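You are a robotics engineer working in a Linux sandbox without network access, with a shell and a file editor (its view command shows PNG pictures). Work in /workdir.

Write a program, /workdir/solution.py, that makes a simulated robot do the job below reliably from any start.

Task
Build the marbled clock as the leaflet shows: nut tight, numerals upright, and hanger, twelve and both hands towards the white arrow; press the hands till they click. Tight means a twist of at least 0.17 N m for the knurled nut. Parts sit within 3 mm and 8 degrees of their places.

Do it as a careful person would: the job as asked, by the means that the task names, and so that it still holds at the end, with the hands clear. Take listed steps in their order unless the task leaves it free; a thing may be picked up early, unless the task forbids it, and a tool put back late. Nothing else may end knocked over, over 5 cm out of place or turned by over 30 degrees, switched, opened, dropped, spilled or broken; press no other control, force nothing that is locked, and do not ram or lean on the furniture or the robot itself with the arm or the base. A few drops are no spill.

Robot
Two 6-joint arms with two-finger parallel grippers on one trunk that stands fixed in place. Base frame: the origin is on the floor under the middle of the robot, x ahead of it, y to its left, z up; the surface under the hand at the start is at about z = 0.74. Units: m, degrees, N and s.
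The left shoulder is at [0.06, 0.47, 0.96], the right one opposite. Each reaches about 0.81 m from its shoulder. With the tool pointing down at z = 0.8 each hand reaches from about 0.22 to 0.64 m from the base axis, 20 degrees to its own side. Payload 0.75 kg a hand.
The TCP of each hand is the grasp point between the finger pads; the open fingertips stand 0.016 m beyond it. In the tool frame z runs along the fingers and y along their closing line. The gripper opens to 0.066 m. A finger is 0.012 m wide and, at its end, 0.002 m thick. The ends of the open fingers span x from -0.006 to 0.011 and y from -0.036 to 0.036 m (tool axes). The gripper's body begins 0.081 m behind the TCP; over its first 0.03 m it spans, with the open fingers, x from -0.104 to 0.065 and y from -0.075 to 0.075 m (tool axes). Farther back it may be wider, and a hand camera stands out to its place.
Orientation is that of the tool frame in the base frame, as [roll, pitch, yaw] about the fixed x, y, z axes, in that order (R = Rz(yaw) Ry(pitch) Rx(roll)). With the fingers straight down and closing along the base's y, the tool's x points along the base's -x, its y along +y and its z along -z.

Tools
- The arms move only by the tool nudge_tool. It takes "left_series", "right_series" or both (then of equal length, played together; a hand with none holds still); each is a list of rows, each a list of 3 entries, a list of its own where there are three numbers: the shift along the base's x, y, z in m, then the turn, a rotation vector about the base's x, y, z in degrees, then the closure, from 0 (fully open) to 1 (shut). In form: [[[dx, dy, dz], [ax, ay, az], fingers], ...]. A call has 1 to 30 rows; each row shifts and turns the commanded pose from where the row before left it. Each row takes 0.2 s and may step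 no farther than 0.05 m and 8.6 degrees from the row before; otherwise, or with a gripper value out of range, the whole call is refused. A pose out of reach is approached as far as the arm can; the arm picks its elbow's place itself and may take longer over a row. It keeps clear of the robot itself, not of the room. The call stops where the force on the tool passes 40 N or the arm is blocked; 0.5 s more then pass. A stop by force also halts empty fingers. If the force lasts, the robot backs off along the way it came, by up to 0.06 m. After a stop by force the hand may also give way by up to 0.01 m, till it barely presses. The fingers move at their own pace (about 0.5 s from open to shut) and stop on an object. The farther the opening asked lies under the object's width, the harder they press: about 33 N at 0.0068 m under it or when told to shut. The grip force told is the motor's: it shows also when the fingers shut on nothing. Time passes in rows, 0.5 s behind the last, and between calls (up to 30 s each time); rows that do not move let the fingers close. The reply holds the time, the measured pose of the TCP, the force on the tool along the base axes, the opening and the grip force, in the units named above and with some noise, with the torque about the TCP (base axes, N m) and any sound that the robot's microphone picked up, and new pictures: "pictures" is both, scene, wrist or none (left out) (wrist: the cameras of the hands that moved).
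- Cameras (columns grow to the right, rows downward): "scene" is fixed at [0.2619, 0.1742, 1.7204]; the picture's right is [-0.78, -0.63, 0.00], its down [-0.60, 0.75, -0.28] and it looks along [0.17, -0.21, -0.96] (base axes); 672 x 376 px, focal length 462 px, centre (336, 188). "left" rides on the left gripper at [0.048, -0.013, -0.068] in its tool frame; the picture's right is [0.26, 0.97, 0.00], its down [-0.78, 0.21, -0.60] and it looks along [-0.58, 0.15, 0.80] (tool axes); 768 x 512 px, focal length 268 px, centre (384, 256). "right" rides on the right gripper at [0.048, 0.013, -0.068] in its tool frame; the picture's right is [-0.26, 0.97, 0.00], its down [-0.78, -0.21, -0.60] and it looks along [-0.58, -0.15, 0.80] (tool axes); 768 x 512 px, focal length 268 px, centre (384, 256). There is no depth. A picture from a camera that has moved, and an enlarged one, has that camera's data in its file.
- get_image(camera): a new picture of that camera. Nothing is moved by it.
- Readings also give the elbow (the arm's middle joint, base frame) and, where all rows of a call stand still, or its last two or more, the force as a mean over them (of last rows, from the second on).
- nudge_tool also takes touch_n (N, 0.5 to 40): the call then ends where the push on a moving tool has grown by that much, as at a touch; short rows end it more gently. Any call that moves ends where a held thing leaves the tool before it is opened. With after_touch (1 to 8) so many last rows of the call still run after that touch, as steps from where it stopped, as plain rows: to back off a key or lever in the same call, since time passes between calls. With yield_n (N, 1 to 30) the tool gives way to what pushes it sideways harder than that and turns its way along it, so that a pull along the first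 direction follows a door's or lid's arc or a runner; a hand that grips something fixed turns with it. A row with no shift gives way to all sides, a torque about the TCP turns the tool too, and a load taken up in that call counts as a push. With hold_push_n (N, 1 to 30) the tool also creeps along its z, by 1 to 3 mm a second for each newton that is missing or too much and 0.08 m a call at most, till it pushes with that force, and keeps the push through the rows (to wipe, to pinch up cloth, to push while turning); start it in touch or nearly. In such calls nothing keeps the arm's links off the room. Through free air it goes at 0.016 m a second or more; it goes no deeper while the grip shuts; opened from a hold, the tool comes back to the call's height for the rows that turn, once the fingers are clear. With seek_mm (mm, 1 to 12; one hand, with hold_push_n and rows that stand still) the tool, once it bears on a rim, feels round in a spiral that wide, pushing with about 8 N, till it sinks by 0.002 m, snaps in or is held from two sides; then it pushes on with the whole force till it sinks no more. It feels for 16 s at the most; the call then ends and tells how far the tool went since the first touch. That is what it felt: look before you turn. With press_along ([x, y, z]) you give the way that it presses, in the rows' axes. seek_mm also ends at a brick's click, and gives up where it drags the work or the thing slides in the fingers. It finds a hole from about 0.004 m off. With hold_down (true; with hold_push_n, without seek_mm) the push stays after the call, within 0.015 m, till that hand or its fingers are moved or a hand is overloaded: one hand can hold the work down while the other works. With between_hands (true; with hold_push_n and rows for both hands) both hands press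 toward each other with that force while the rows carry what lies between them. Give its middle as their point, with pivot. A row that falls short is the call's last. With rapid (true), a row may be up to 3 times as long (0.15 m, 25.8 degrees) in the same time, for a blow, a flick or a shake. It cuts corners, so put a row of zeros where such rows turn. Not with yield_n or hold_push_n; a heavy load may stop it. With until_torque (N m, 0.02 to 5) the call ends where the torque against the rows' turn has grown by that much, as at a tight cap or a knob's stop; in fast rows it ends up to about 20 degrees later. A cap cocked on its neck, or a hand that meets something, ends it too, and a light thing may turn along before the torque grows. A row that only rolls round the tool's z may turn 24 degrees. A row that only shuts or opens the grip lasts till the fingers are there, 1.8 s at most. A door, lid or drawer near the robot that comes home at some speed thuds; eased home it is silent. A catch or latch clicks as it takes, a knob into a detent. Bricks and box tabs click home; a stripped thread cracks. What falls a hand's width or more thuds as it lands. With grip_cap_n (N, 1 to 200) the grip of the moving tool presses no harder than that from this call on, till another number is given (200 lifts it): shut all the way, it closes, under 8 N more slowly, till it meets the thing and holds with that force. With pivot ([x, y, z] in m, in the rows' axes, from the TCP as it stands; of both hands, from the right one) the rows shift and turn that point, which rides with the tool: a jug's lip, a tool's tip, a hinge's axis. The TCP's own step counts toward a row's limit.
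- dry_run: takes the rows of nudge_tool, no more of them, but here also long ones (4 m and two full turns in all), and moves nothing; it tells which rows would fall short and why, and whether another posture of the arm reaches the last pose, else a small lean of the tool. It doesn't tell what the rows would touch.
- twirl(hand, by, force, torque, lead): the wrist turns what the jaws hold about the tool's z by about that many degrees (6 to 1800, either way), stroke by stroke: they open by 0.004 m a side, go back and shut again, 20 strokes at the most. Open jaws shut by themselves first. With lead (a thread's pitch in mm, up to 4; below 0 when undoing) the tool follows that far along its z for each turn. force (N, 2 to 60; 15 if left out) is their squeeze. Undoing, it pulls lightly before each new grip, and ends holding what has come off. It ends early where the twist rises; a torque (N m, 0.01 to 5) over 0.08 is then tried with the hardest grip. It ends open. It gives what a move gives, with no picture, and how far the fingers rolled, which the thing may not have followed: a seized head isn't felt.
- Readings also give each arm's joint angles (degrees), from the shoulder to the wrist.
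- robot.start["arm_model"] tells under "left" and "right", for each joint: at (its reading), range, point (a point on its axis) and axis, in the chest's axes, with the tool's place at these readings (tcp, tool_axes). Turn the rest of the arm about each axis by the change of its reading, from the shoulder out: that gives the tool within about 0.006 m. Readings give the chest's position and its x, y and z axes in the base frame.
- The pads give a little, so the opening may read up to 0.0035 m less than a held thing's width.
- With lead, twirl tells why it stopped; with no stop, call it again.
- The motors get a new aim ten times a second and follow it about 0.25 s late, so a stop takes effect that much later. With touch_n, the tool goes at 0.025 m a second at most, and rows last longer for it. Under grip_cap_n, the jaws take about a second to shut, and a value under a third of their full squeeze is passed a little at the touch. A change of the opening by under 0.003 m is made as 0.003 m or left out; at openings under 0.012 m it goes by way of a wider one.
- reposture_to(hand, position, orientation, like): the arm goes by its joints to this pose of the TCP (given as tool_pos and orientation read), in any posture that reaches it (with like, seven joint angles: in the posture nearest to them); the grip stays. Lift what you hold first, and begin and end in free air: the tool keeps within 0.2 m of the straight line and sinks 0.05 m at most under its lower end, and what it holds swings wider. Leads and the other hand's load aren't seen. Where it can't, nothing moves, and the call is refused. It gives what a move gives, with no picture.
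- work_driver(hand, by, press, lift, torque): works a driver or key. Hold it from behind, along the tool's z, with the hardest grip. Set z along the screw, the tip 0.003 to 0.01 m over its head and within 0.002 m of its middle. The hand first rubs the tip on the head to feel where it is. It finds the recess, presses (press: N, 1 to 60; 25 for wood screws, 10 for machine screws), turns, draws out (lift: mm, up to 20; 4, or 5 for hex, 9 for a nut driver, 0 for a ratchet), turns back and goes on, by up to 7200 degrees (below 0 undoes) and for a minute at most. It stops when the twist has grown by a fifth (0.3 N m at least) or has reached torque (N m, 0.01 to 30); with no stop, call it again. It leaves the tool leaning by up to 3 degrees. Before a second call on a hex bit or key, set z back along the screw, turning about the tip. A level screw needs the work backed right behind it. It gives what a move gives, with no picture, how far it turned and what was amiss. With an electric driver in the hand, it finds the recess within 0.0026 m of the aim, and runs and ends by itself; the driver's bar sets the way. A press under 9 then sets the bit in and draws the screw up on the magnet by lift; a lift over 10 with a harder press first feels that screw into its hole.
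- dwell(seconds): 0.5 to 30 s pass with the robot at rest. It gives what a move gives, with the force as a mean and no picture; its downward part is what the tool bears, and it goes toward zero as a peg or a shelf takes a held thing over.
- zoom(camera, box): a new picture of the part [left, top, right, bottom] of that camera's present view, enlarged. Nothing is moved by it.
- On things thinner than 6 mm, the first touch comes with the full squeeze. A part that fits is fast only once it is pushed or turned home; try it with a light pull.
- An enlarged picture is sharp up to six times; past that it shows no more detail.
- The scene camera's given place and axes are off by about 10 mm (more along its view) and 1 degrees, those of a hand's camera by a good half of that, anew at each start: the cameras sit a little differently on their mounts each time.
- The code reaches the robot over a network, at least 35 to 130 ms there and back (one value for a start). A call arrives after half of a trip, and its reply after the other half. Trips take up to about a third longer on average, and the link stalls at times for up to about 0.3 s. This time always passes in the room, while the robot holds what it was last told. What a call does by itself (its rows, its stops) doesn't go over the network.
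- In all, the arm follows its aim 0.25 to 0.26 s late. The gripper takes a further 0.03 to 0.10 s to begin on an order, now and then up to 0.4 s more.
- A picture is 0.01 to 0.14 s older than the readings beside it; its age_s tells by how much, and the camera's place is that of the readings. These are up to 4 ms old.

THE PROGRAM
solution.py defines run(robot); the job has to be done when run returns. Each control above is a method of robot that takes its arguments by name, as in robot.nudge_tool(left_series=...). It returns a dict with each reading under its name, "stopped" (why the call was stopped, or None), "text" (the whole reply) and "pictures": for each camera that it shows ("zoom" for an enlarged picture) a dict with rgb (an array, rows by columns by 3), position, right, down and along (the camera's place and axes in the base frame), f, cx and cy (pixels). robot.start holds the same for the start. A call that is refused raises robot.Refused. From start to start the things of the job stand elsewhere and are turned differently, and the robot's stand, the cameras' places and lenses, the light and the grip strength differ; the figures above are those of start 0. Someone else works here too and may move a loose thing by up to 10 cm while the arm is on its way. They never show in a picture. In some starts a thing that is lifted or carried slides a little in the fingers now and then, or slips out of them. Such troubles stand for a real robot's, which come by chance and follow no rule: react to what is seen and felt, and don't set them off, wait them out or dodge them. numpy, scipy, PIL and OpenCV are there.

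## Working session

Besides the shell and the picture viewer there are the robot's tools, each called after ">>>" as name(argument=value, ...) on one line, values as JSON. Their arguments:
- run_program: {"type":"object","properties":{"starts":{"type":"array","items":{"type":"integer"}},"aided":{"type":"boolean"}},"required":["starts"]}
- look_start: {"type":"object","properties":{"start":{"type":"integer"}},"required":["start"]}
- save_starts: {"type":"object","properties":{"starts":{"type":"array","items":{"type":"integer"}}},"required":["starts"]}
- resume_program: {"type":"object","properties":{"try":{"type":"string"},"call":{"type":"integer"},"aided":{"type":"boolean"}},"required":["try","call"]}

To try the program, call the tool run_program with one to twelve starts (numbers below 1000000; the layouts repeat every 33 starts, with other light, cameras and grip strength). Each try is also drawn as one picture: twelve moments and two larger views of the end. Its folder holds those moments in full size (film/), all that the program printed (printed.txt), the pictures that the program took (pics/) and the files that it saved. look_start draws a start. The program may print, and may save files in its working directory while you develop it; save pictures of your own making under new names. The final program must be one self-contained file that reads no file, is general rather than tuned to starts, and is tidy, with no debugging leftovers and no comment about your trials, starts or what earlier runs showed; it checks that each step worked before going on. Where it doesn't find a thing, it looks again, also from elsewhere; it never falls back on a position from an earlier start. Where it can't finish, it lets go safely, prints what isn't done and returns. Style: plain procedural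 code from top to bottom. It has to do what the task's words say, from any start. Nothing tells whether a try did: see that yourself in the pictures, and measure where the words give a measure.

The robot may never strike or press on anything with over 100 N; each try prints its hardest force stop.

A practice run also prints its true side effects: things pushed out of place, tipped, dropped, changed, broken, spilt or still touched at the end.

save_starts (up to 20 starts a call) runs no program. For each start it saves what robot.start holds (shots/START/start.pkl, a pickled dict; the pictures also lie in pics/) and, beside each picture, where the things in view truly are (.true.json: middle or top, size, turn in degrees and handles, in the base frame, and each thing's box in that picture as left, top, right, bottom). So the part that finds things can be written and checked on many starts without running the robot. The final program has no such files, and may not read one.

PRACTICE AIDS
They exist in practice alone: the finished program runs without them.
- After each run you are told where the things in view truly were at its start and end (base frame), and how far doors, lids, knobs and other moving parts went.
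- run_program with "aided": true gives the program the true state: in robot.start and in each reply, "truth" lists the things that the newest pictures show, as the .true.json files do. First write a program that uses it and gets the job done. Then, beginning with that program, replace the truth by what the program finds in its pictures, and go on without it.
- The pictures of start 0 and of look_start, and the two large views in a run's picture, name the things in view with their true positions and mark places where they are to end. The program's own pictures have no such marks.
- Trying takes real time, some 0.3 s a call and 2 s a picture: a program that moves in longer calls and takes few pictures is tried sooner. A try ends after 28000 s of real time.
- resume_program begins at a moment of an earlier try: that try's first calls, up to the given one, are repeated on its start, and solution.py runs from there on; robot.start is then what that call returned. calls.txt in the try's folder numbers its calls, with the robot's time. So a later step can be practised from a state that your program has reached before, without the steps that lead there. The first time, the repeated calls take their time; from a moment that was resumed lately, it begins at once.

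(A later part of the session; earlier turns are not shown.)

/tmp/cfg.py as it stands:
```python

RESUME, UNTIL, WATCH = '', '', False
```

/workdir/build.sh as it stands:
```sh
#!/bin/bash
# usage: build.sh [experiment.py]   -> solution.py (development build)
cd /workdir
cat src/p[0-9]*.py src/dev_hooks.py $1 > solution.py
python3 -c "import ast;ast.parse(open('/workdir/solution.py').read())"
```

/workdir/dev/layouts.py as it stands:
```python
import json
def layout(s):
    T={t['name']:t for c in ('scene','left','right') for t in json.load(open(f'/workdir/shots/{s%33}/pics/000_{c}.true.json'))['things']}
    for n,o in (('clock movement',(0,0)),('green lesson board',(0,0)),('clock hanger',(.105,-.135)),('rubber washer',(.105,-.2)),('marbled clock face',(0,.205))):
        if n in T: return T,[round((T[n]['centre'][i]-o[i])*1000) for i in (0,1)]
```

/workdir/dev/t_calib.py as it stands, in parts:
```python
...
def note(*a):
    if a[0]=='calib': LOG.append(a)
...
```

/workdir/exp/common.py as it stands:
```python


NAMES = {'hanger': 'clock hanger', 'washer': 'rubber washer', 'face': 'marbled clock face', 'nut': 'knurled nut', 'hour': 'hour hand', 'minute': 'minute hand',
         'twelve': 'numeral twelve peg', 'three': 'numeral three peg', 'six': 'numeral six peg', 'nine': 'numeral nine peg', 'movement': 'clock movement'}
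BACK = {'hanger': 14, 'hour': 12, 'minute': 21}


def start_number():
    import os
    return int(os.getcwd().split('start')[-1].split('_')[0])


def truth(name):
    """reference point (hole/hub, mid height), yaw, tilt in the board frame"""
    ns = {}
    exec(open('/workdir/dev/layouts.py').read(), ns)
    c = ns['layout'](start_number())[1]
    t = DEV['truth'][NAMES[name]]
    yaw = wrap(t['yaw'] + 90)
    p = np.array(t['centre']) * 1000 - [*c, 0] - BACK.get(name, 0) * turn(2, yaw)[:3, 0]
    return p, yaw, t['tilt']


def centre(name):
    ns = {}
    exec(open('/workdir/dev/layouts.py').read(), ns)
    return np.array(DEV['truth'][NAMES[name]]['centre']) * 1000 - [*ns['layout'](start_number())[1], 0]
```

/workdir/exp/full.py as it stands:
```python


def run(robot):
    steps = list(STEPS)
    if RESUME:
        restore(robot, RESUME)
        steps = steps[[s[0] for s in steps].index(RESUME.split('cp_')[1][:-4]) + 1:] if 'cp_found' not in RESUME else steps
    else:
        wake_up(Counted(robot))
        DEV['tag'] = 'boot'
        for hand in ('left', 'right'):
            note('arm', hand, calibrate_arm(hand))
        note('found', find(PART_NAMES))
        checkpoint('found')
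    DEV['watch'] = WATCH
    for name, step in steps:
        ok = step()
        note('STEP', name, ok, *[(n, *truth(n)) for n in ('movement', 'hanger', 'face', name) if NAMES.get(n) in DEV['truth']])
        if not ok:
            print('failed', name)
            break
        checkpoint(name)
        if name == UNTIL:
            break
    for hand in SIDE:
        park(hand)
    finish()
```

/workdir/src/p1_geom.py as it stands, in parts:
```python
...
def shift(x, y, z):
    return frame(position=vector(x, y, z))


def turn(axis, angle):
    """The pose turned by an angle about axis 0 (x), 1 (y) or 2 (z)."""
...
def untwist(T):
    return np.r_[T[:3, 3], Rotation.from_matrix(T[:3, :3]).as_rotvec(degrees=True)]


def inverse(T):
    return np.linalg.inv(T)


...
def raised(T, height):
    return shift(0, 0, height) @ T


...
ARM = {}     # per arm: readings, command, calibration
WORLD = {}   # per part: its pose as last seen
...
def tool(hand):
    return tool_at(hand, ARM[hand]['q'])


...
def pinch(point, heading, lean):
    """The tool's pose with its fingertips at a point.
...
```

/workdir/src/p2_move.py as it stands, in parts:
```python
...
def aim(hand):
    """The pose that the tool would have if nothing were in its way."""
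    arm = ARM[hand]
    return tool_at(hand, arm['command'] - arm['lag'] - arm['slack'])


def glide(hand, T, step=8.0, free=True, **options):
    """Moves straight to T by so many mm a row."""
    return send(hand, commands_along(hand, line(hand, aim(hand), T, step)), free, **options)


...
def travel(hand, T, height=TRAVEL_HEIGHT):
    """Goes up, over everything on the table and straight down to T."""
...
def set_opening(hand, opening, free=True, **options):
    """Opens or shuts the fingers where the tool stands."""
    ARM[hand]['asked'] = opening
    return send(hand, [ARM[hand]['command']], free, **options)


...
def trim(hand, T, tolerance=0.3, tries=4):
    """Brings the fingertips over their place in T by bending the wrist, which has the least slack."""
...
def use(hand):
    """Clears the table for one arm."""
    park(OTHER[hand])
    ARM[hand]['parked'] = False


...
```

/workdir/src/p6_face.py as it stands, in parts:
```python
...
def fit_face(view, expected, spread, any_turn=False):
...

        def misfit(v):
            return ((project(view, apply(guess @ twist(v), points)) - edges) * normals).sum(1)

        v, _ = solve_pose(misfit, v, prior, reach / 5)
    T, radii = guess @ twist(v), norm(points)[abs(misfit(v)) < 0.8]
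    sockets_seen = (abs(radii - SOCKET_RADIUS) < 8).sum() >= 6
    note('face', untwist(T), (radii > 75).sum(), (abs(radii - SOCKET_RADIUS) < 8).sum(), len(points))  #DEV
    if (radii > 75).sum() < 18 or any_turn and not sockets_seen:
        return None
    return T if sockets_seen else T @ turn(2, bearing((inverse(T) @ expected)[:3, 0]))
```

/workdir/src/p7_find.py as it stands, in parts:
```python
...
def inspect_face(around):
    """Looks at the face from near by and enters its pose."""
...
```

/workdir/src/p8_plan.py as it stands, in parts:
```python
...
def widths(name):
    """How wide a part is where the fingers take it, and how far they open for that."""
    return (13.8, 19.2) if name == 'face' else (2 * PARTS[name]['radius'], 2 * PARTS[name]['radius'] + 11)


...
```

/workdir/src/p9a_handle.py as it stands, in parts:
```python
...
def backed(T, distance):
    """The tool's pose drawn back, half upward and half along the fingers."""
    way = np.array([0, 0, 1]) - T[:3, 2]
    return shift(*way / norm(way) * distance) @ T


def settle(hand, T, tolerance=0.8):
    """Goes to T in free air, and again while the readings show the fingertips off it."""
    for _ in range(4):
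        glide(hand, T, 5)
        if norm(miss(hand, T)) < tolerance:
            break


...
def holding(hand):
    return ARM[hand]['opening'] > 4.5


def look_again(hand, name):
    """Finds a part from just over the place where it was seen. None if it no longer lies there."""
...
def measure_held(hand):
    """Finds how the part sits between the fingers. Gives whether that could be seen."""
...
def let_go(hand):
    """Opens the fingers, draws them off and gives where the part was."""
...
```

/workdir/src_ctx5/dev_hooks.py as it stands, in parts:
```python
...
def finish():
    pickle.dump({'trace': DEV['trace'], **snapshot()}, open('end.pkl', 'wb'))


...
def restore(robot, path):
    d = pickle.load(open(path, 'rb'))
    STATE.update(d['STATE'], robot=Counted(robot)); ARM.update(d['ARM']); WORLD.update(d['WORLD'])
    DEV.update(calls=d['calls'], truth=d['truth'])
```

View /workdir/pics/a.png

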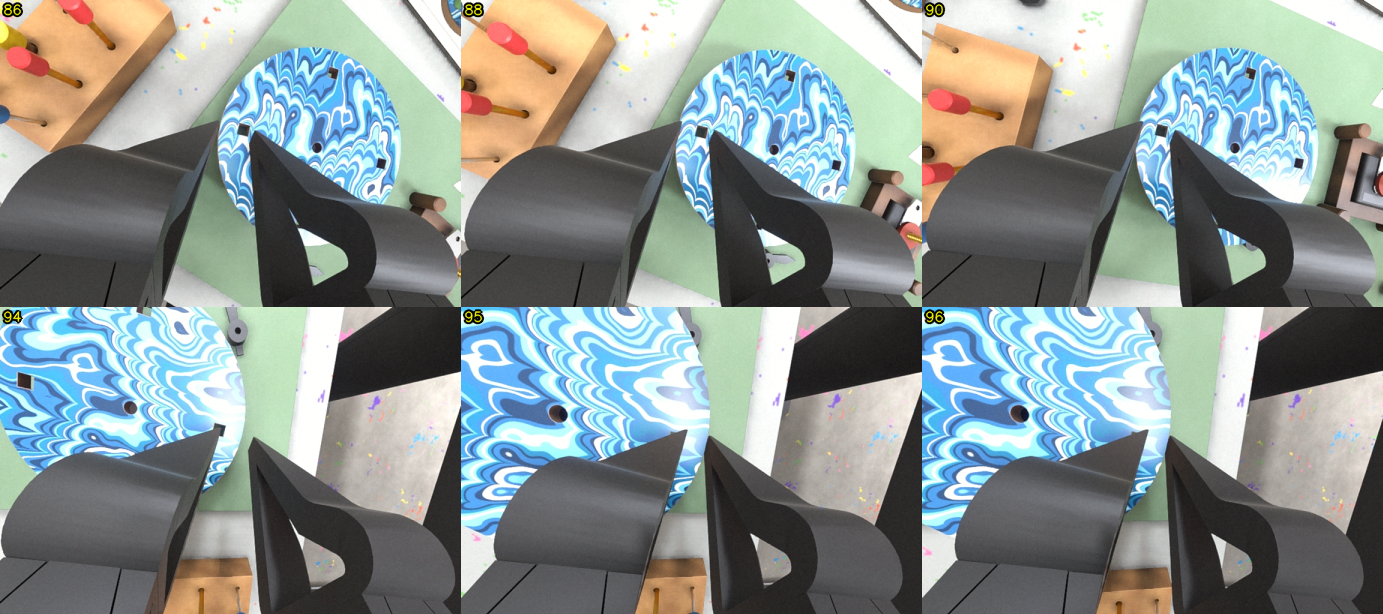

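```bash
cd /workdir && sed -i 's/    if (radii > 75).sum() < 18 or any_turn and not sockets_seen:/    if ((radii > 75) | (radii < 10)).sum() < 18 or any_turn and not sockets_seen:/' src/p6_face.py && grep CHECKP runs/031_start24/notes.txt && cat > exp/e14.py <<'EOF'


def run(robot):
    restore(robot, '/workdir/runs/031_start24/cp_washer.pkl')
    hand, name = 'left', 'face'
    arm = ARM[hand]
    use(hand)
    home = WORLD['face'].copy()
    for roll, depth, aside in TRIALS:
        G = turn(2, 90) @ shift(62, aside, -depth) @ turn(1, roll) @ shift(11.1, 0, 0) @ pinch((0, 0, 0), -90, 35) @ shift(5, 0, 0)
        arm['asked'] = widths(name)[1]
        travel(hand, backed(WORLD[name] @ G, 28))
        P = look_again(hand, name)
        if P is None:
            inspect_face(WORLD[name][:3, 3])
            continue
        T = P @ G
        settle(hand, raised(T, 7))
        trim(hand, raised(T, 7), 0.4)
        glide(hand, T, 2, False)
        m = (inverse(P) @ tool(hand) @ [-1.5, 0, 16, 1] - inverse(P) @ T @ [-1.5, 0, 16, 1])[:3]
        arm.update(holds=name, grip=inverse(G))
        set_opening(hand, 0, False, grip_cap_n=200)
        o1 = arm['opening']
        out = ''
        if holding(hand):
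            glide(hand, raised(aim(hand), 8), 2, False)
            glide(hand, raised(aim(hand), 12), 5)
        if holding(hand):
            ok = measure_held(hand)
            out = (ok, untwist(G @ arm['grip']).round(1))
            T = home @ inverse(arm['grip'])
            settle(hand, raised(T, 6))
            glide(hand, T, 2, False)
            WORLD[name] = home
        else:
            WORLD[name] = P
        note('trial', roll, depth, aside, 'err', m.round(1), o1, arm['opening'], out)
        let_go(hand)
    finish()
EOF
echo "
TRIALS = [(r, d, a) for d, a in ((3, 0), (1.5, 0), (5, 0), (3, 1.5), (3, -1.5), (4.5, 1.5), (4.5, -1.5), (2, 2), (2, -2)) for r in (8, 14)] + [(0, 2.5, 0), (0, 2.5, 1.5), (0, 2.5, -1.5)]" > /tmp/cfg.py; ./build.sh "exp/common.py /tmp/cfg.py exp/e14.py"
```

```text
 186.8 CHECKPOINT found call 97
 233.5 CHECKPOINT hanger call 139
 345.1 CHECKPOINT washer call 220
```

```bash
cd /workdir && ls && wc -l src/*.py && cat exp/e14.py && cat go.sh build.sh dev/n.sh
```

```text
build.sh
dev
exp
go.sh
pics
runs
shots
solution.py
src
src_ctx3
src_ctx5
start0
tab.py
tab2.py
   59 src/dev_hooks.py
  180 src/p1_geom.py
  212 src/p2_move.py
  433 src/p3_calib.py
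  164 src/p4_models.py
  237 src/p5_see.py
   59 src/p6_face.py
  151 src/p7_find.py
  161 src/p8_plan.py
  224 src/p9a_handle.py
  175 src/p9b_job.py
 2055 total


def run(robot):
    restore(robot, '/workdir/runs/031_start24/cp_washer.pkl')
    hand, name = 'left', 'face'
    arm = ARM[hand]
    use(hand)
    home = WORLD['face'].copy()
    for roll, depth, aside in TRIALS:
        G = turn(2, 90) @ shift(62, aside, -depth) @ turn(1, roll) @ shift(11.1, 0, 0) @ pinch((0, 0, 0), -90, 35) @ shift(5, 0, 0)
        arm['asked'] = widths(name)[1]
        travel(hand, backed(WORLD[name] @ G, 28))
        P = look_again(hand, name)
        if P is None:
            inspect_face(WORLD[name][:3, 3])
            continue
        T = P @ G
        settle(hand, raised(T, 7))
        trim(hand, raised(T, 7), 0.4)
        glide(hand, T, 2, False)
        m = (inverse(P) @ tool(hand) @ [-1.5, 0, 16, 1] - inverse(P) @ T @ [-1.5, 0, 16, 1])[:3]
        arm.update(holds=name, grip=inverse(G))
        set_opening(hand, 0, False, grip_cap_n=200)
        o1 = arm['opening']
        out = ''
        if holding(hand):
            glide(hand, raised(aim(hand), 8), 2, False)
            glide(hand, raised(aim(hand), 12), 5)
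        if holding(hand):
            ok = measure_held(hand)
            out = (ok, untwist(G @ arm['grip']).round(1))
            T = home @ inverse(arm['grip'])
            settle(hand, raised(T, 6))
            glide(hand, T, 2, False)
            WORLD[name] = home
        else:
            WORLD[name] = P
        note('trial', roll, depth, aside, 'err', m.round(1), o1, arm['opening'], out)
        let_go(hand)
    finish()
#!/bin/bash
# go.sh [resume checkpoint] [until] [watch]
cd /workdir; printf "\nRESUME, UNTIL, WATCH = '%s', '%s', %s\n" "$1" "$2" "${3:-False}" > /tmp/cfg.py
./build.sh "exp/common.py /tmp/cfg.py exp/full.py"
#!/bin/bash
# usage: build.sh [experiment.py]   -> solution.py (development build)
cd /workdir
cat src/p[0-9]*.py src/dev_hooks.py $1 > solution.py
python3 -c "import ast;ast.parse(open('/workdir/solution.py').read())"
#!/bin/bash
# n.sh run pattern [width]
grep -E "$2" /workdir/runs/$1/notes.txt | sed 's/array//g; s/np.float64//g; s/  */ /g; s/\[ /[/g' | cut -c1-${3:-170}
```

```bash
cd /workdir && cat src/p8_plan.py src/p9a_handle.py
```

```text
# ---------------------------------------------------------------- planning how to take and put a part

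REGRASP = 6.0   # the cost of setting a part down and taking it anew
TOPPLING = turn(1, 70)
SEAT_HEIGHT = {'hanger': 770.0, 'washer': 772.5, 'face': FACE_TOP, 'nut': 792.0, 'hour': 797.5, 'minute': 808.5}


def widths(name):
    """How wide a part is where the fingers take it, and how far they open for that."""
    return (13.8, 19.2) if name == 'face' else (2 * PARTS[name]['radius'], 2 * PARTS[name]['radius'] + 11)


def grasps(name):
    """The ways of taking a part, as poses of the tool in the part's frame, and their costs."""
    part = PARTS[name]
    if name == 'face':   # by the web between a socket and the rim, with a corner of one fingertip in the socket
        socket, side, lean = (a.ravel() for a in np.meshgrid(np.arange(0, 360, 90), (90, -90), (-35, 25, 35, 45)))
        return (turn(2, socket) @ shift(73.1, 0, -3.5) @ pinch((0, 0, 0), side, lean) @ shift(5 * np.sign(lean), 0, 0),
                2.0 * (abs(lean) != 35))
    headings = np.arange(0, 360, 22.5 if part['kind'] == 'pointer' else 10.0)
    heading, lean = (a.ravel() for a in np.meshgrid(headings, np.arange(-175, 180, 10.0)))
    askew, rise = abs(np.sin(np.radians(heading))), 5 * np.sin(np.radians(lean))
    lowest, cost = np.full(len(lean), min(1.2 - part['half'], -2.5)), np.zeros(len(lean))
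    if part['kind'] == 'plate':
        cost[askew > 0.1] = np.inf
    if part['kind'] == 'pointer':   # its hub has eight flats; along the blade, the fingers must stay over that
        lowest[askew > 0.55] = 3.7 - part['half']
        cost = np.where((askew > 0.2) & (abs(lean) > 60), np.inf, 5.0 * (askew > 0.55) + 4.0 * (heading % 45 == 0))
    point = vector(rise + 0.5 * part['core'][0] * np.cos(np.radians(heading)), 0,
                   (lowest + abs(rise)) * np.where(abs(lean) < 90, 1, -1))
    possible = np.isfinite(cost)
    return (turn(2, heading) @ pinch(point, 0, lean))[possible], cost[possible]


def crooked_grasps(name):
    """Level pinches round a part as it happens to lie, good only for fetching it to where there is room."""
    part, P = PARTS[name], WORLD[name]
    heading, lean, up = (a.ravel() for a in np.meshgrid(np.arange(0, 360, 5.0), np.arange(-55, 56, 5.0), np.arange(0, 8, 1.5)))
    x, y, z = apply(P, part['core'] / 2)
    rise, lowest = 5 * np.sin(np.radians(lean)), z - 3.3 + up
    G = inverse(P) @ shift(x, y, 0) @ turn(2, heading) @ pinch(vector(rise, 0, lowest + abs(rise)), 0, lean)
    along, across = abs(G[:, 0, 1]), np.sin(2 * np.radians(slope(G[:, :3, 1]))) ** 2
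    flat = part['kind'] in ('plate', 'pointer')
    possible = (lowest < bodies_at(name, P)[0][:, 2].max() - min(3.5, 2 * part['half'])) & (flat * along < 0.55)
    return G[possible], (8 * across + 8 * flat * along ** 2 + up / 1.5)[possible]


def seats(name):
    """The poses in which a part may be let go on the clock."""
    face = WORLD['face'] if STATE['face_on'] else shift(0, 0, FACE_TOP)
    if name in PEGS:
        return (face @ shift(*apply(turn(2, PEGS[name]), [SOCKET_RADIUS, 0, 4.5])))[None]
    seat = shift(*face[:2, 3], SEAT_HEIGHT[name]) @ turn(2, bearing(face[:3, 0]) / 2)
    if PARTS[name]['kind'] == 'ring':
        return (seat @ turn(2, np.arange(0, 360, 10.0))[:, None] @ turn(0, [0, 180])).reshape(-1, 4, 4)
    return seat[None]


def room_for(name):
    """The heights of all but one part, widened by three margins."""
    heights = height_map([name])
    return [widened(heights, radius) for radius in (3, 7, 14)]


def pair_costs(name, poses, G, room, give=0.0):
    """For both arms, every pose of a part and every grasp: how awkward that is; infinite if it can't be done."""
    up = poses[:, 2, :3]
    i, j = np.nonzero((up @ G[:, :3, 2].T < -0.3) & (abs(up @ G[:, :3, 1].T) < 0.17 + give / 20))
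    T = poses[i] @ G[j]
    ends, roots = finger_points(*widths(name))

    def gap(points, heights):
        X = apply(T, points)
        return (X[..., 2] - height_under(heights, X)).min(-1) + give

    least = -2.2 if PARTS[name]['half'] < 2 else 0.2   # thin parts are taken with the fingertips on the ground
    body = gap(GRIPPER, room[2])
    clear = (gap(ends, room[0]) > least) & (gap(roots, room[1]) > 3) & (body > 5)
    i, j, T, body = i[clear], j[clear], T[clear], body[clear]
    lean = 90 - slope(T[:, :3, 0])
    cost = ((lean - 20) / 30) ** 2 + (T[:, 2, 1] / 0.12) ** 2 + 2.0 * (gap(ends, room[1]) < least) + (body < 12)
    costs = np.full((2, len(poses), len(G)), np.inf)
    for k, hand in enumerate(SIDE):
        costs[k, i, j] = cost + effort(hand, T) if len(T) else 0
    return costs


def attitudes_on_the_way(name):
    """How a part may be set down: as it lies now, upright, on its side if it is a peg to be turned over,
    and on the point of its blade, from where it topples upright, if it is a hand to be turned over."""
    kind, tilt = PARTS[name]['kind'], slope(WORLD[name][:3, 2])
    turns = [frame(WORLD[name][:3, :3]) if tilt > 15 else np.eye(4)] + [np.eye(4)] * int(tilt > 15)
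    if kind == 'ring':
        turns.append(turn(0, 180))
    if kind == 'peg' and tilt > 100:
        turns += list(turn(1, 90) @ turn(2, np.arange(0, 360, 20.0)))
    if kind == 'pointer' and tilt > 110:
        turns.append(TOPPLING)
    return np.array(turns)


def stages(name, turns, room):
    """Poses for setting a part down on the board in some attitudes, clear of the clock and of all else."""
    spots = vector(np.arange(-120, 121, 30)[:, None], np.arange(-255, 256, 30), BOARD).reshape(-1, 3)
    spots = spots[(norm(spots[:, :2]) > 125) & (height_under(widened(room[2], 14), spots) <= BOARD)]
    spots = spots[::len(spots) // 12 + 1][:12 * (name != 'face')]
    corners = np.vstack(PARTS[name]['bodies'])
    turns = shift(0, 0, 6 * toppling(name, turns) - apply(turns, corners)[..., 2].min(-1)) @ turns
    poses = shift(*spots.T)[:, None, None] @ turn(2, np.arange(0, 360, 45.0))[:, None] @ turns
    X = apply(poses, np.vstack([corners[::3], PARTS[name]['skin']]))
    free = (height_under(room[2], X) <= BOARD) & (norm(X[..., :2]) > 95) & (abs(X[..., :2]) < [155, 295]).all(-1)
    return poses[free.all(-1)]


def toppling(name, poses):
    return (PARTS[name]['kind'] == 'pointer') & (norm(poses[..., 2, :3] - TOPPLING[2, :3]) < 1e-6)


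def first_grasp(name, G, rest, room, doubt):
    """The arm and the grasp for which taking a part and the rest of its way cost least; None if there is none."""
    total = pair_costs(name, WORLD[name][None], G, room)[:, 0] + rest + doubt * STATE['random'].random(rest.shape)
    total += [[0.7 * ARM[hand]['parked']] for hand in SIDE]
    k, j = np.unravel_index(total.argmin(), total.shape)
    note('plan', name, list(SIDE)[k], 'total', total[k, j], 'rest', rest[k, j], 'lean', 90 - slope((WORLD[name] @ G[j])[:3, 0]), 'G', untwist(G[j])[:3], G[j][:3, 1])  #DEV
    return (list(SIDE)[k], G[j]) if np.isfinite(total[k, j]) else (None, None)


def plan(name, aside, doubt):
    """Begins the cheapest way of a part to its seat, or else aside; the doubt varies the choice.

    Gives the arm, the grasp, whether that is a true one, the poses for setting the part down on the way,
    and what the rest of the way costs from each of them.
    """
    G, preference = grasps(name)
    room = room_for(name)
    turns = attitudes_on_the_way(name)
    S = stages(name, turns, room)
    direct = pair_costs(name, seats(name), G, room).min(1)
    table = pair_costs(name, S, G, room)
    rest = direct
    for _ in range(3):
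        onward = REGRASP + (table + (rest + preference)[:, None]).min((0, 2), initial=60)
        onward[toppling(name, S)] = onward.min(initial=60) + 4
        staged = (table + onward[:, None]).min(1, initial=np.inf)
        rest = np.minimum(direct, staged)
    hand, grasp = first_grasp(name, G, (staged if aside else rest) + preference, room, doubt)
    if hand is not None or name == 'face':
        return hand, grasp, True, S, onward
    same = norm(S[:, 2, :3] - turns[0, 2, :3]) < 1e-6
    G, preference = crooked_grasps(name)
    rest = (pair_costs(name, S[same][::3], G, room) + onward[same][::3, None]).min(1, initial=np.inf)
    return *first_grasp(name, G, rest + preference, room, doubt), False, S[same], onward[same]


def best_target(hand, name, poses, onward=0.0):
    """Of some poses for the held part, the one that suits its grip best, and the cost."""
    costs = pair_costs(name, poses, inverse(ARM[hand]['grip'])[None], room_for(name), 3.0)
    costs = costs[list(SIDE).index(hand), :, 0] + onward
    return (poses[costs.argmin()], costs.min()) if len(poses) else (None, np.inf)


# ---------------------------------------------------------------- taking and putting

# How far over its seat a part meets the opening that takes it, and the spacing of the places to try about that.
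ENTRY = {'hanger': (38.5, 1.3), 'washer': (36.5, 1.3), 'face': (33.5, 1.3), 'nut': (20.0, 1.3), 'hour': (13.5, 0.8),
         'minute': (4.5, 0.5), **dict.fromkeys(PEGS, (7.0, 1.0))}
FINE = (1.5, 1.0, 0.7, 0.5)


def backed(T, distance):
    """The tool's pose drawn back, half upward and half along the fingers."""
    way = np.array([0, 0, 1]) - T[:3, 2]
    return shift(*way / norm(way) * distance) @ T


def settle(hand, T, tolerance=0.8):
    """Goes to T in free air, and again while the readings show the fingertips off it."""
    for _ in range(4):
        glide(hand, T, 5)
        if norm(miss(hand, T)) < tolerance:
            break


def relax(hand):
    """Takes back what the command leads the joints by, so that the tool stops pushing."""
    arm = ARM[hand]
    send(hand, [arm['q'] + arm['lag']], False)
    arm['slack'] = np.clip(arm['command'] - arm['lag'] - arm['q'], -SLACK, SLACK)


def holding(hand):
    return ARM[hand]['opening'] > 4.5


def look_again(hand, name):
    """Finds a part from just over the place where it was seen. None if it no longer lies there."""
    view = look(hand)
    if name == 'face':
        return fit_face(view, WORLD[name], [3, 3, 1, 1, 1, 3])
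    views, spread = [zoom_on(hand, np.vstack(bodies_at(name, WORLD[name])))], [3, 3, 1, 1.5, 1.5, 4]
    rough, outline_share = fit_part(name, views, WORLD[name], spread, (4, 2.5, 1.5), [colour_mask(views[0], name)])
    T, share = max((fit_part(name, views, WORLD[name], spread, FINE, start=start) for start in (rough, WORLD[name])),
                   key=lambda fit: fit[1])
    note('again', name, untwist(inverse(WORLD[name]) @ T), outline_share, share)  #DEV
    return T if share + 0.5 * outline_share > 0.6 else None


def measure_held(hand):
    """Finds how the part sits between the fingers. Gives whether that could be seen."""
    arm = ARM[hand]
    name = arm['holds']
    DEV['tag'] = 'held_' + name  #DEV
    if name == 'face':
        T = fit_face(snap(hand), tool(hand) @ arm['grip'], [3, 3, 3, 4, 4, 3])
    else:
        views = [zoom_on(hand, apply(tool(hand) @ arm['grip'], 1.15 * np.vstack(PARTS[name]['bodies'])))]
        guess, closing = tool(hand) @ arm['grip'], tool(hand)[:3, 1]
        across = np.cross(closing, guess[:3, 2]) / norm(np.cross(closing, guess[:3, 2]))
        axes, spread = frame(np.c_[across, closing, np.cross(across, closing)]), [2.5, 0.5, 2.5, 1.5, 8, 10]
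        rough, _ = fit_part(name, views, guess, spread, (5, 4, 2.5, 1.5), [colour_mask(views[0], name)], axes)
        T, share = max((fit_part(name, views, guess, spread, FINE, None, axes, start) for start in (rough, guess)),
                       key=lambda fit: fit[1])
        T, match = read_numeral(name, views, T) if name in PEGS else (T, 1.0)
        note('held', name, untwist(inverse(guess) @ T), 'outline', _, 'share', share, 'match', match, 'opening', arm['opening'])  #DEV
        T = T if share > 0.4 and match > 0.8 else None
    if T is not None:
        arm['grip'] = inverse(tool(hand)) @ T
    return T is not None


def let_go(hand):
    """Opens the fingers, draws them off and gives where the part was."""
    arm = ARM[hand]
    place = (tool(hand) @ arm['grip'])[:3, 3]
    relax(hand)
    set_opening(hand, widths(arm['holds'])[1], False)
    way = raised if arm['holds'] == 'face' else backed
    arm['holds'] = None
    glide(hand, way(tool(hand), 10), 3, False)
    glide(hand, raised(aim(hand), 20))
    return place


def pick(hand, name, G):
    """Takes a part by a grasp and lifts it. Gives whether the fingers hold it."""
    arm = ARM[hand]
    use(hand)
    arm['asked'] = widths(name)[1]
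    travel(hand, backed(WORLD[name] @ G, 28))
    DEV['tag'] = 'pick_' + name  #DEV
    P = look_again(hand, name)
    del WORLD[name]
    if P is None:
        return False
    T = P @ G
    settle(hand, backed(T, 14), 1.2)
    if name != 'face':
        settle(hand, backed(T, 5))
    glide(hand, raised(T, -1.0 * (name == 'face')), 2, False)
    grip = inverse(tool(hand)) @ P
    arm.update(holds=name, grip=frame(inverse(G)[:3, :3], [grip[0, 3], inverse(G)[1, 3], grip[2, 3]]))
    m = miss(hand, T)  #DEV
    set_opening(hand, 0, False, grip_cap_n=10 if name == 'washer' else 200)
    note('picked', name, 'miss', m, 'opening', arm['opening'], 'q', arm['q'])  #DEV
    if holding(hand):
        glide(hand, raised(aim(hand), 8), 2, False)
        glide(hand, raised(aim(hand), 24), 5)
    if not holding(hand):
        let_go(hand)
    return arm['holds'] is not None


def carry(hand, pose):
    """Brings the held part to a pose in free air. Gives whether it is still held there."""
    arm = ARM[hand]
    height = TRAVEL_HEIGHT + 30 * (PARTS[arm['holds']]['kind'] == 'pointer')
    for _ in range(3):
        if not travel(hand, pose @ inverse(arm['grip']), height)['stopped'] or not holding(hand):
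            break
    return holding(hand)


def set_down(hand, pose, measured):
    """Lowers the held part till it touches the board at a pose."""
    arm = ARM[hand]
    if not carry(hand, raised(pose, 22)):
        return
    look(hand)
    if measured:
        measure_held(hand)
    T = pose @ inverse(arm['grip'])
    settle(hand, raised(T, 6), 1.5)
    glide(hand, raised(T, -1.5), 2, False)


def lower(hand, seat, entry, pitch):
    """Lowers the held part to its seat; where it is held up, it tries the places round about. Gives whether it got there."""
    name, height = ARM[hand]['holds'], entry
    for k in range(13):
        aside = turn(2, 137.5 * k)[:3, 0] * pitch * np.sqrt(k)
        T = shift(*aside) @ seat @ turn(2, 3 * np.sin(2.1 * k) * (name in PEGS)) @ inverse(ARM[hand]['grip'])
        if height > entry - 1.5:
            settle(hand, raised(T, entry + 3))
            trim(hand, raised(T, entry + 3), 0.5 * pitch)
        else:
            glide(hand, raised(T, height + 2.5), 2, False)
        wanted = height
        while height < wanted + 2.5 and wanted > -3:
            wanted = max(height - 7, -3)
            glide(hand, raised(T, wanted), 2, False)
            height = -miss(hand, T)[2]
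            note('lower', k, 'wanted', wanted, 'height', height, 'off', aside[:2] - miss(hand, T)[:2], 'F', ARM[hand]['force'])  #DEV
            if not holding(hand):
                return False
        if height < min(2.2 + 0.7 * k, 3.6) or name == 'washer' and k > 1 and height < 25:
            return True
        if k % 3 == 2 and height > entry - 1.5:
            glide(hand, raised(T, entry + 3), 3, False)
            measure_held(hand)
    return False


def point_along(hand, seat):
    """Turns the held part about its hole till it points the way of its seat. Gives whether it does."""
    for _ in range(4):
        relax(hand)
        if not measure_held(hand):
            return False
        T = tool(hand) @ ARM[hand]['grip']
        error = wrap(bearing(seat[:3, 0]) - bearing(T[:3, 0]))
        note('point', error, T[:3, 3], slope(T[:3, 2]))  #DEV
        if abs(error) < 1.5:
            break
        glide(hand, shift(*T[:3, 3]) @ turn(2, error) @ shift(*-T[:3, 3]) @ aim(hand), 2, False)
    return abs(error) < 3


def follow_face(view):
    """Refits the face on the clock. Gives how far above its true height it appears."""
    T = fit_face(view, WORLD['face'], [1.5, 1.5, 1, 0.3, 0.3, 3])
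    if T is None:
        return 0.0
    WORLD['face'] = shift(*T[:2, 3], FACE_TOP) @ turn(2, bearing(T[:3, 0]))
    return T[2, 3] - FACE_TOP


def put_on(hand, name, seat):
    """Brings the held part on to its seat on the clock. Gives False if it must be taken anew for that."""
    arm = ARM[hand]
    entry, pitch = ENTRY[name]
    ahead = (seat @ inverse(arm['grip']))[:2, 0]
    if not carry(hand, shift(*ahead * -27 * (name in PEGS), entry + 10) @ seat):
        return True
    DEV['tag'] = 'over_' + name  #DEV
    view = look(hand)
    offset = follow_face(view) if STATE['face_on'] else 0.0
    if not measure_held(hand):
        return not holding(hand)
    seat, cost = best_target(hand, name, seats(name), abs(seats(name) - seat)[:, :3, :3].max((1, 2)) * 10)
    if not np.isfinite(cost):
        return False
    down = lower(hand, raised(seat, offset), entry, pitch)
    if down and name in ('hanger', 'hour', 'minute') and point_along(hand, seat) and name != 'hanger':
        press(hand)
    board_may_have_slid(1.0)
    return True


def move(name, aside, doubt):
    """Takes a part and puts it on its seat, or down again where it can be taken better. Gives where it was let go."""
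    origin = WORLD[name]
    hand, G, true, S, onward = plan(name, aside, doubt)
    if hand is None or not pick(hand, name, G):
        WORLD.pop(name, None)
        return apply(origin, PARTS[name]['core'])
    measured = true and measure_held(hand)
    seat, direct = best_target(hand, name, seats(name))
    stage, staged = best_target(hand, name, S, onward)
    note('targets', name, 'direct', direct, 'staged', staged, measured)  #DEV
    if aside or not measured or direct > staged or not put_on(hand, name, seat):
        stage, staged = best_target(hand, name, S, onward)
        set_down(hand, stage if np.isfinite(staged) else origin, measured)
    return let_go(hand)
```

```bash
cd /workdir && cat src/p9b_job.py src/dev_hooks.py exp/common.py exp/full.py
```

```text
# ---------------------------------------------------------------- the nut and the hands

def swing_for_nut():
    """The arm, and its grasps from the start to the end of the widest easy stroke about the shaft."""
    headings, leans = np.arange(0, -540, -15.0), np.array([-35, -25, -15, 0, 15, 25, 35])
    rise = 5 * np.sin(np.radians(leans))
    G = pinch(vector(rise, 0, abs(rise) - 1.7), 0, leans)
    poses = shift(*WORLD['face'][:2, 3], NUT_SEATED) @ turn(2, headings)
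    possible = np.isfinite(pair_costs('nut', poses, G, room_for('nut')))
    choices = []
    for hand, clear in zip(SIDE, possible):
        cost = np.where(clear, effort(hand, poses[:, None] @ G), np.inf)
        cost[1:] += np.where(abs(np.diff(joints_for(hand, poses[:, None] @ G), axis=0)).max(-1) < 45, 0, np.inf)
        choices += [(cost[k:k + steps + 1, j].max() + 24 / steps + abs(leans[j]) / 30, hand, headings[k], steps, j)
                    for k in range(24) for steps in (3, 4, 6, 8, 10) for j in range(len(leans))]
    cost, hand, heading, steps, j = min(choices)
    note('swing', cost, hand, heading, steps, leans[j])  #DEV
    return hand, turn(2, heading) @ G[j], 15 * steps


def swing(hand, G, start, end, free):
    """Turns the tool clockwise about the shaft. Gives the twist that resists at the end."""
    angles = np.linspace(start, end, int(abs(end - start) / 8) + 2)[1:]
    path = joints_for(hand, shift(*WORLD['face'][:2, 3], NUT_SEATED) @ turn(2, -angles) @ G)
    reply = send(hand, commands_along(hand, path), free)
    axis = ARM[hand]['read'][:3, 2]
    return np.dot(reply[hand + '_torque'], axis) / axis[2]


def tighten_nut():
    """Screws the nut down stroke by stroke till its twist has risen twice to TIGHT. Gives whether it has."""
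    hand, G, sweep = swing_for_nut()
    arm = ARM[hand]
    use(hand)
    arm['asked'] = widths('nut')[1]
    travel(hand, raised(shift(*WORLD['face'][:2, 3], NUT_SEATED) @ G, 30))
    DEV['tag'] = 'screw'  #DEV
    G = raised(G, follow_face(look(hand)))
    idle, turned, risen = [], 0, 0
    while risen < 2 and turned < 8 * 360:
        grasp = raised(G, max(0, 3 - turned / 500))
        settle(hand, shift(*WORLD['face'][:2, 3], NUT_SEATED) @ grasp, 1.0)
        set_opening(hand, 0, False, grip_cap_n=200)
        if not 19 < arm['opening'] < 27:
            break
        angles, twists, rises = [0], [], [0]
        while angles[-1] < sweep and rises[-1] < TIGHT:
            angles.append(min(angles[-1] + (5 if rises[-1] > 0.08 or risen else 15), sweep))
            twists.append(swing(hand, grasp, angles[-2], angles[-1], False))
            friction = [np.interp(angles[-1], *stroke) for stroke in idle[-5:]] or [0.2]
            rises.append(twists[-1] - np.median(friction))
        note('stroke', turned, 'twists', np.array(twists), 'rise', rises[-1], 'tips', fingertips(tool(hand)), 'opening', arm['opening'])  #DEV
        risen = risen + 1 if rises[-1] >= TIGHT or np.median(rises) > 0.8 * TIGHT else 0
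        if np.median(rises) < 0.1:
            idle.append((angles[1:], twists))
        turned += angles[-1]
        relax(hand)
        set_opening(hand, widths('nut')[1], False)
        swing(hand, grasp, angles[-1], 0, True)
        if DEV.get('watch'): zoom_on(hand, ring(30, 786)); note('truth', *[(truth(n)[0].round(), truth(n)[1]) for n in ('nut', 'face', 'movement', 'hanger')])  #DEV
    set_opening(hand, widths('nut')[1], False)
    glide(hand, raised(aim(hand), 30))
    board_may_have_slid(2.0)
    return risen == 2


def press(hand):
    """Presses the held hand down its shaft, harder and harder, till it clicks; the wrist is kept from giving way."""
    arm = ARM[hand]
    name = arm['holds']
    start, drift = arm['q'], np.zeros(6)
    for force in (6, 9, 12, 15, 19, 23, 28, 34, 40):
        lead = yield_for(hand, arm['grip'][:3, 3], np.array([0, 0, -force]))
        reply = send(hand, [start + arm['lag'] + lead - drift], False)
        drift[3:] += 0.8 * (arm['q'] - start)[3:]
        if DEV.get('watch'): zoom_on(hand, ring(22, 800)); note('truth', truth(name))  #DEV
        note('press', force, untwist(tool(hand) @ arm['grip']), arm['force'], arm['q'] - start, arm['opening'])  #DEV
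        if name in STATE['clicked'] or reply['stopped'] or not holding(hand):
            break


# ---------------------------------------------------------------- the job

NUT_SEATED, TIGHT = 786.5, 0.25
PART_NAMES = ('face', 'hanger', 'washer', 'twelve', 'six', 'three', 'nine', 'nut', 'minute', 'hour')


def seated(name):
    """Whether a part was last seen on its seat; a hand must have clicked."""
    seat, T, kind = seats(name)[0], WORLD[name], PARTS[name]['kind']
    aside, above = norm(T[:2, 3] - seat[:2, 3]), T[2, 3] - seat[2, 3]
    error = untwist(inverse(seat) @ T)[3:]
    if kind == 'ring':
        return aside < 2.5 and above < 3 and abs(slope(T[:3, 2]) - 90) > 83
    if kind == 'peg':
        return aside < 4 and abs(above) < 2.5 and norm(error) < 7
    if kind == 'pointer':
        return name in STATE['clicked'] and aside < 2.5 and norm(error) < 7
    return aside < 2.5 and abs(above) < 3 and norm(error[:2]) < 5 and abs(error[2]) < 3


def check_seat(name):
    """Looks at a part's seat from two sides and enters the part if it is found there."""
    DEV['tag'] = 'check_' + name  #DEV
    if name == 'face':
        return inspect_face(np.array([0, 0, FACE_TOP]))
    seat = WORLD[name] = seats(name)[0]
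    hand, poses = viewpoints(seat[:3, 3], 855, (-45, 45))
    use(hand)
    ARM[hand]['asked'] = WIDEST
    views, offsets = [], []
    for T in poses:
        travel(hand, T)
        view = look(hand)
        offsets.append(follow_face(view) if STATE['face_on'] else 0.0)
        views.append(zoom_on(hand, apply(seat, 1.3 * np.vstack(PARTS[name]['bodies']))))
    del WORLD[name]
    seat = seats(name)[0]
    yaws = (0, -7, 7) if PARTS[name]['kind'] in ('plate', 'pointer') else (0,)
    T, share = max((fit_part(name, views, raised(seat, z) @ turn(2, yaw), [1.5, 1.5, 2, 2, 2, 6], (2.5,) + FINE)
                    for z in (0, 3, 6, -3, -6) for yaw in yaws), key=lambda fit: fit[1])
    T, match = read_numeral(name, views, T) if name in PEGS else (T, 1.0)
    note('check', name, untwist(inverse(seat) @ T), 'share', share, 'match', match, 'offsets', np.array(offsets))  #DEV
    if share > (0.3 if name == 'hanger' else 0.5) and match > 0.8:
        WORLD[name] = raised(T, -np.mean(offsets))


def bring(name, done=seated, aside=False):
    """Moves a part, finding it anew each time, until it lies as wanted. Gives whether it does."""
    place = None
    for attempt in range(11):
        if name not in WORLD and not find([name], place):
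            return False
        if done(name) or attempt == 10 or name in STATE['clicked']:
            return done(name)
        place = move(name, aside, attempt / 3)
        if norm((place - seats(name)[0][:3, 3])[:2]) < 8:
            check_seat(name)
        if name not in WORLD:
            inspect(name, place)


def out_of_the_way(name):
    """Whether a loose part can still be taken once the face is on."""
    return norm(WORLD[name][:2, 3]) > 112 and norm(np.vstack(bodies_at(name, WORLD[name]))[:, :2]).min() > 88


def fit_face_on():
    """Clears the loose parts from where the face will be and puts it on."""
    loose = PART_NAMES[3:]
    forget_moved(loose)
    if not all(bring(name, out_of_the_way, aside=True) for name in loose) or not bring('face'):
        return False
    WORLD['face'] = shift(*WORLD['face'][:2, 3], FACE_TOP) @ turn(2, bearing(WORLD['face'][:3, 0]))
    STATE['face_on'] = True
    return True


def screw_nut_down():
    """Tightens the nut and looks whether it has come down on the face."""
    for _ in range(3):
        tight = tighten_nut()
        check_seat('nut')
        if tight and 'nut' in WORLD and WORLD['nut'][2, 3] < NUT_SEATED + 2:
            return True
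        if not bring('nut'):
            break
    return False


STEPS = (('hanger', lambda: bring('hanger')), ('washer', lambda: bring('washer')), ('face', fit_face_on),
         ('nut', lambda: bring('nut')), ('tight', screw_nut_down),
         *((name, lambda name=name: bring(name)) for name in (*PEGS, 'hour', 'minute')))


# ---- development hooks (not in the final program)
np.set_printoptions(precision=2, suppress=True, linewidth=200)
DEV = {'n': 0, 'trace': [], 'tag': '', 'truth': {}, 'calls': 0}


def note(*a):
    with open('notes.txt', 'a') as f:
        print('%6.1f' % STATE.get('time', 0), *[round(float(x), 2) if isinstance(x, (float, np.floating)) else x for x in a], file=f)


def trace(kind, hand, reply, *more):
    arm = ARM[hand]
    DEV['trace'].append((kind, hand, reply['time'], arm['q'].copy(), arm['command'].copy(), arm['slack'].copy(), arm['force'], reply.get(hand + '_torque'), arm['opening'], more))
    extra = [l for l in reply['text'].split('\n') if not l.startswith(('time', 'left', 'right', 'chest'))]
    if reply['stopped'] or extra:
        note('REPLY', hand, reply['stopped'], extra)


def snapshot():
    return {'STATE': {k: v for k, v in STATE.items() if k != 'robot'}, 'ARM': ARM, 'WORLD': WORLD, 'truth': DEV['truth']}


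def keep(view, reply):
    DEV['n'] += 1
    view['n'], view['tag'] = DEV['n'], DEV['tag']
    for t in reply.get('truth') or []:
        DEV['truth'][t['name']] = t
    ok, jpg = cv2.imencode('.png', view['rgb'][..., ::-1].astype(np.uint8))
    d = {k: v for k, v in view.items() if k not in ('rgb', 'hidden')}
    pickle.dump({'view': d, 'png': jpg, **snapshot()}, open('v%03d.pkl' % DEV['n'], 'wb'))
    note('pic', DEV['n'], view['hand'], DEV['tag'])


def finish():
    pickle.dump({'trace': DEV['trace'], **snapshot()}, open('end.pkl', 'wb'))


class Counted:
    def __init__(self, robot):
        self.robot, self.start, self.Refused = robot, robot.start, robot.Refused

    def __getattr__(self, name):
        def call(**k):
            DEV['calls'] += 1
            return getattr(self.robot, name)(**k)
        return call


def checkpoint(name):
    pickle.dump({'calls': DEV['calls'], 'n': DEV['n'], **snapshot()}, open('cp_%s.pkl' % name, 'wb'))
    note('CHECKPOINT', name, 'call', DEV['calls'])


def restore(robot, path):
    d = pickle.load(open(path, 'rb'))
    STATE.update(d['STATE'], robot=Counted(robot)); ARM.update(d['ARM']); WORLD.update(d['WORLD'])
    DEV.update(calls=d['calls'], truth=d['truth'])


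NAMES = {'hanger': 'clock hanger', 'washer': 'rubber washer', 'face': 'marbled clock face', 'nut': 'knurled nut', 'hour': 'hour hand', 'minute': 'minute hand',
         'twelve': 'numeral twelve peg', 'three': 'numeral three peg', 'six': 'numeral six peg', 'nine': 'numeral nine peg', 'movement': 'clock movement'}
BACK = {'hanger': 14, 'hour': 12, 'minute': 21}


def start_number():
    import os
    return int(os.getcwd().split('start')[-1].split('_')[0])


def truth(name):
    """reference point (hole/hub, mid height), yaw, tilt in the board frame"""
    ns = {}
    exec(open('/workdir/dev/layouts.py').read(), ns)
    c = ns['layout'](start_number())[1]
    t = DEV['truth'][NAMES[name]]
    yaw = wrap(t['yaw'] + 90)
    p = np.array(t['centre']) * 1000 - [*c, 0] - BACK.get(name, 0) * turn(2, yaw)[:3, 0]
    return p, yaw, t['tilt']


def centre(name):
    ns = {}
    exec(open('/workdir/dev/layouts.py').read(), ns)
    return np.array(DEV['truth'][NAMES[name]]['centre']) * 1000 - [*ns['layout'](start_number())[1], 0]




def run(robot):
    steps = list(STEPS)
    if RESUME:
        restore(robot, RESUME)
        steps = steps[[s[0] for s in steps].index(RESUME.split('cp_')[1][:-4]) + 1:] if 'cp_found' not in RESUME else steps
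    else:
        wake_up(Counted(robot))
        DEV['tag'] = 'boot'
        for hand in ('left', 'right'):
            note('arm', hand, calibrate_arm(hand))
        note('found', find(PART_NAMES))
        checkpoint('found')
    DEV['watch'] = WATCH
    for name, step in steps:
        ok = step()
        note('STEP', name, ok, *[(n, *truth(n)) for n in ('movement', 'hanger', 'face', name) if NAMES.get(n) in DEV['truth']])
        if not ok:
            print('failed', name)
            break
        checkpoint(name)
        if name == UNTIL:
            break
    for hand in SIDE:
        park(hand)
    finish()
```

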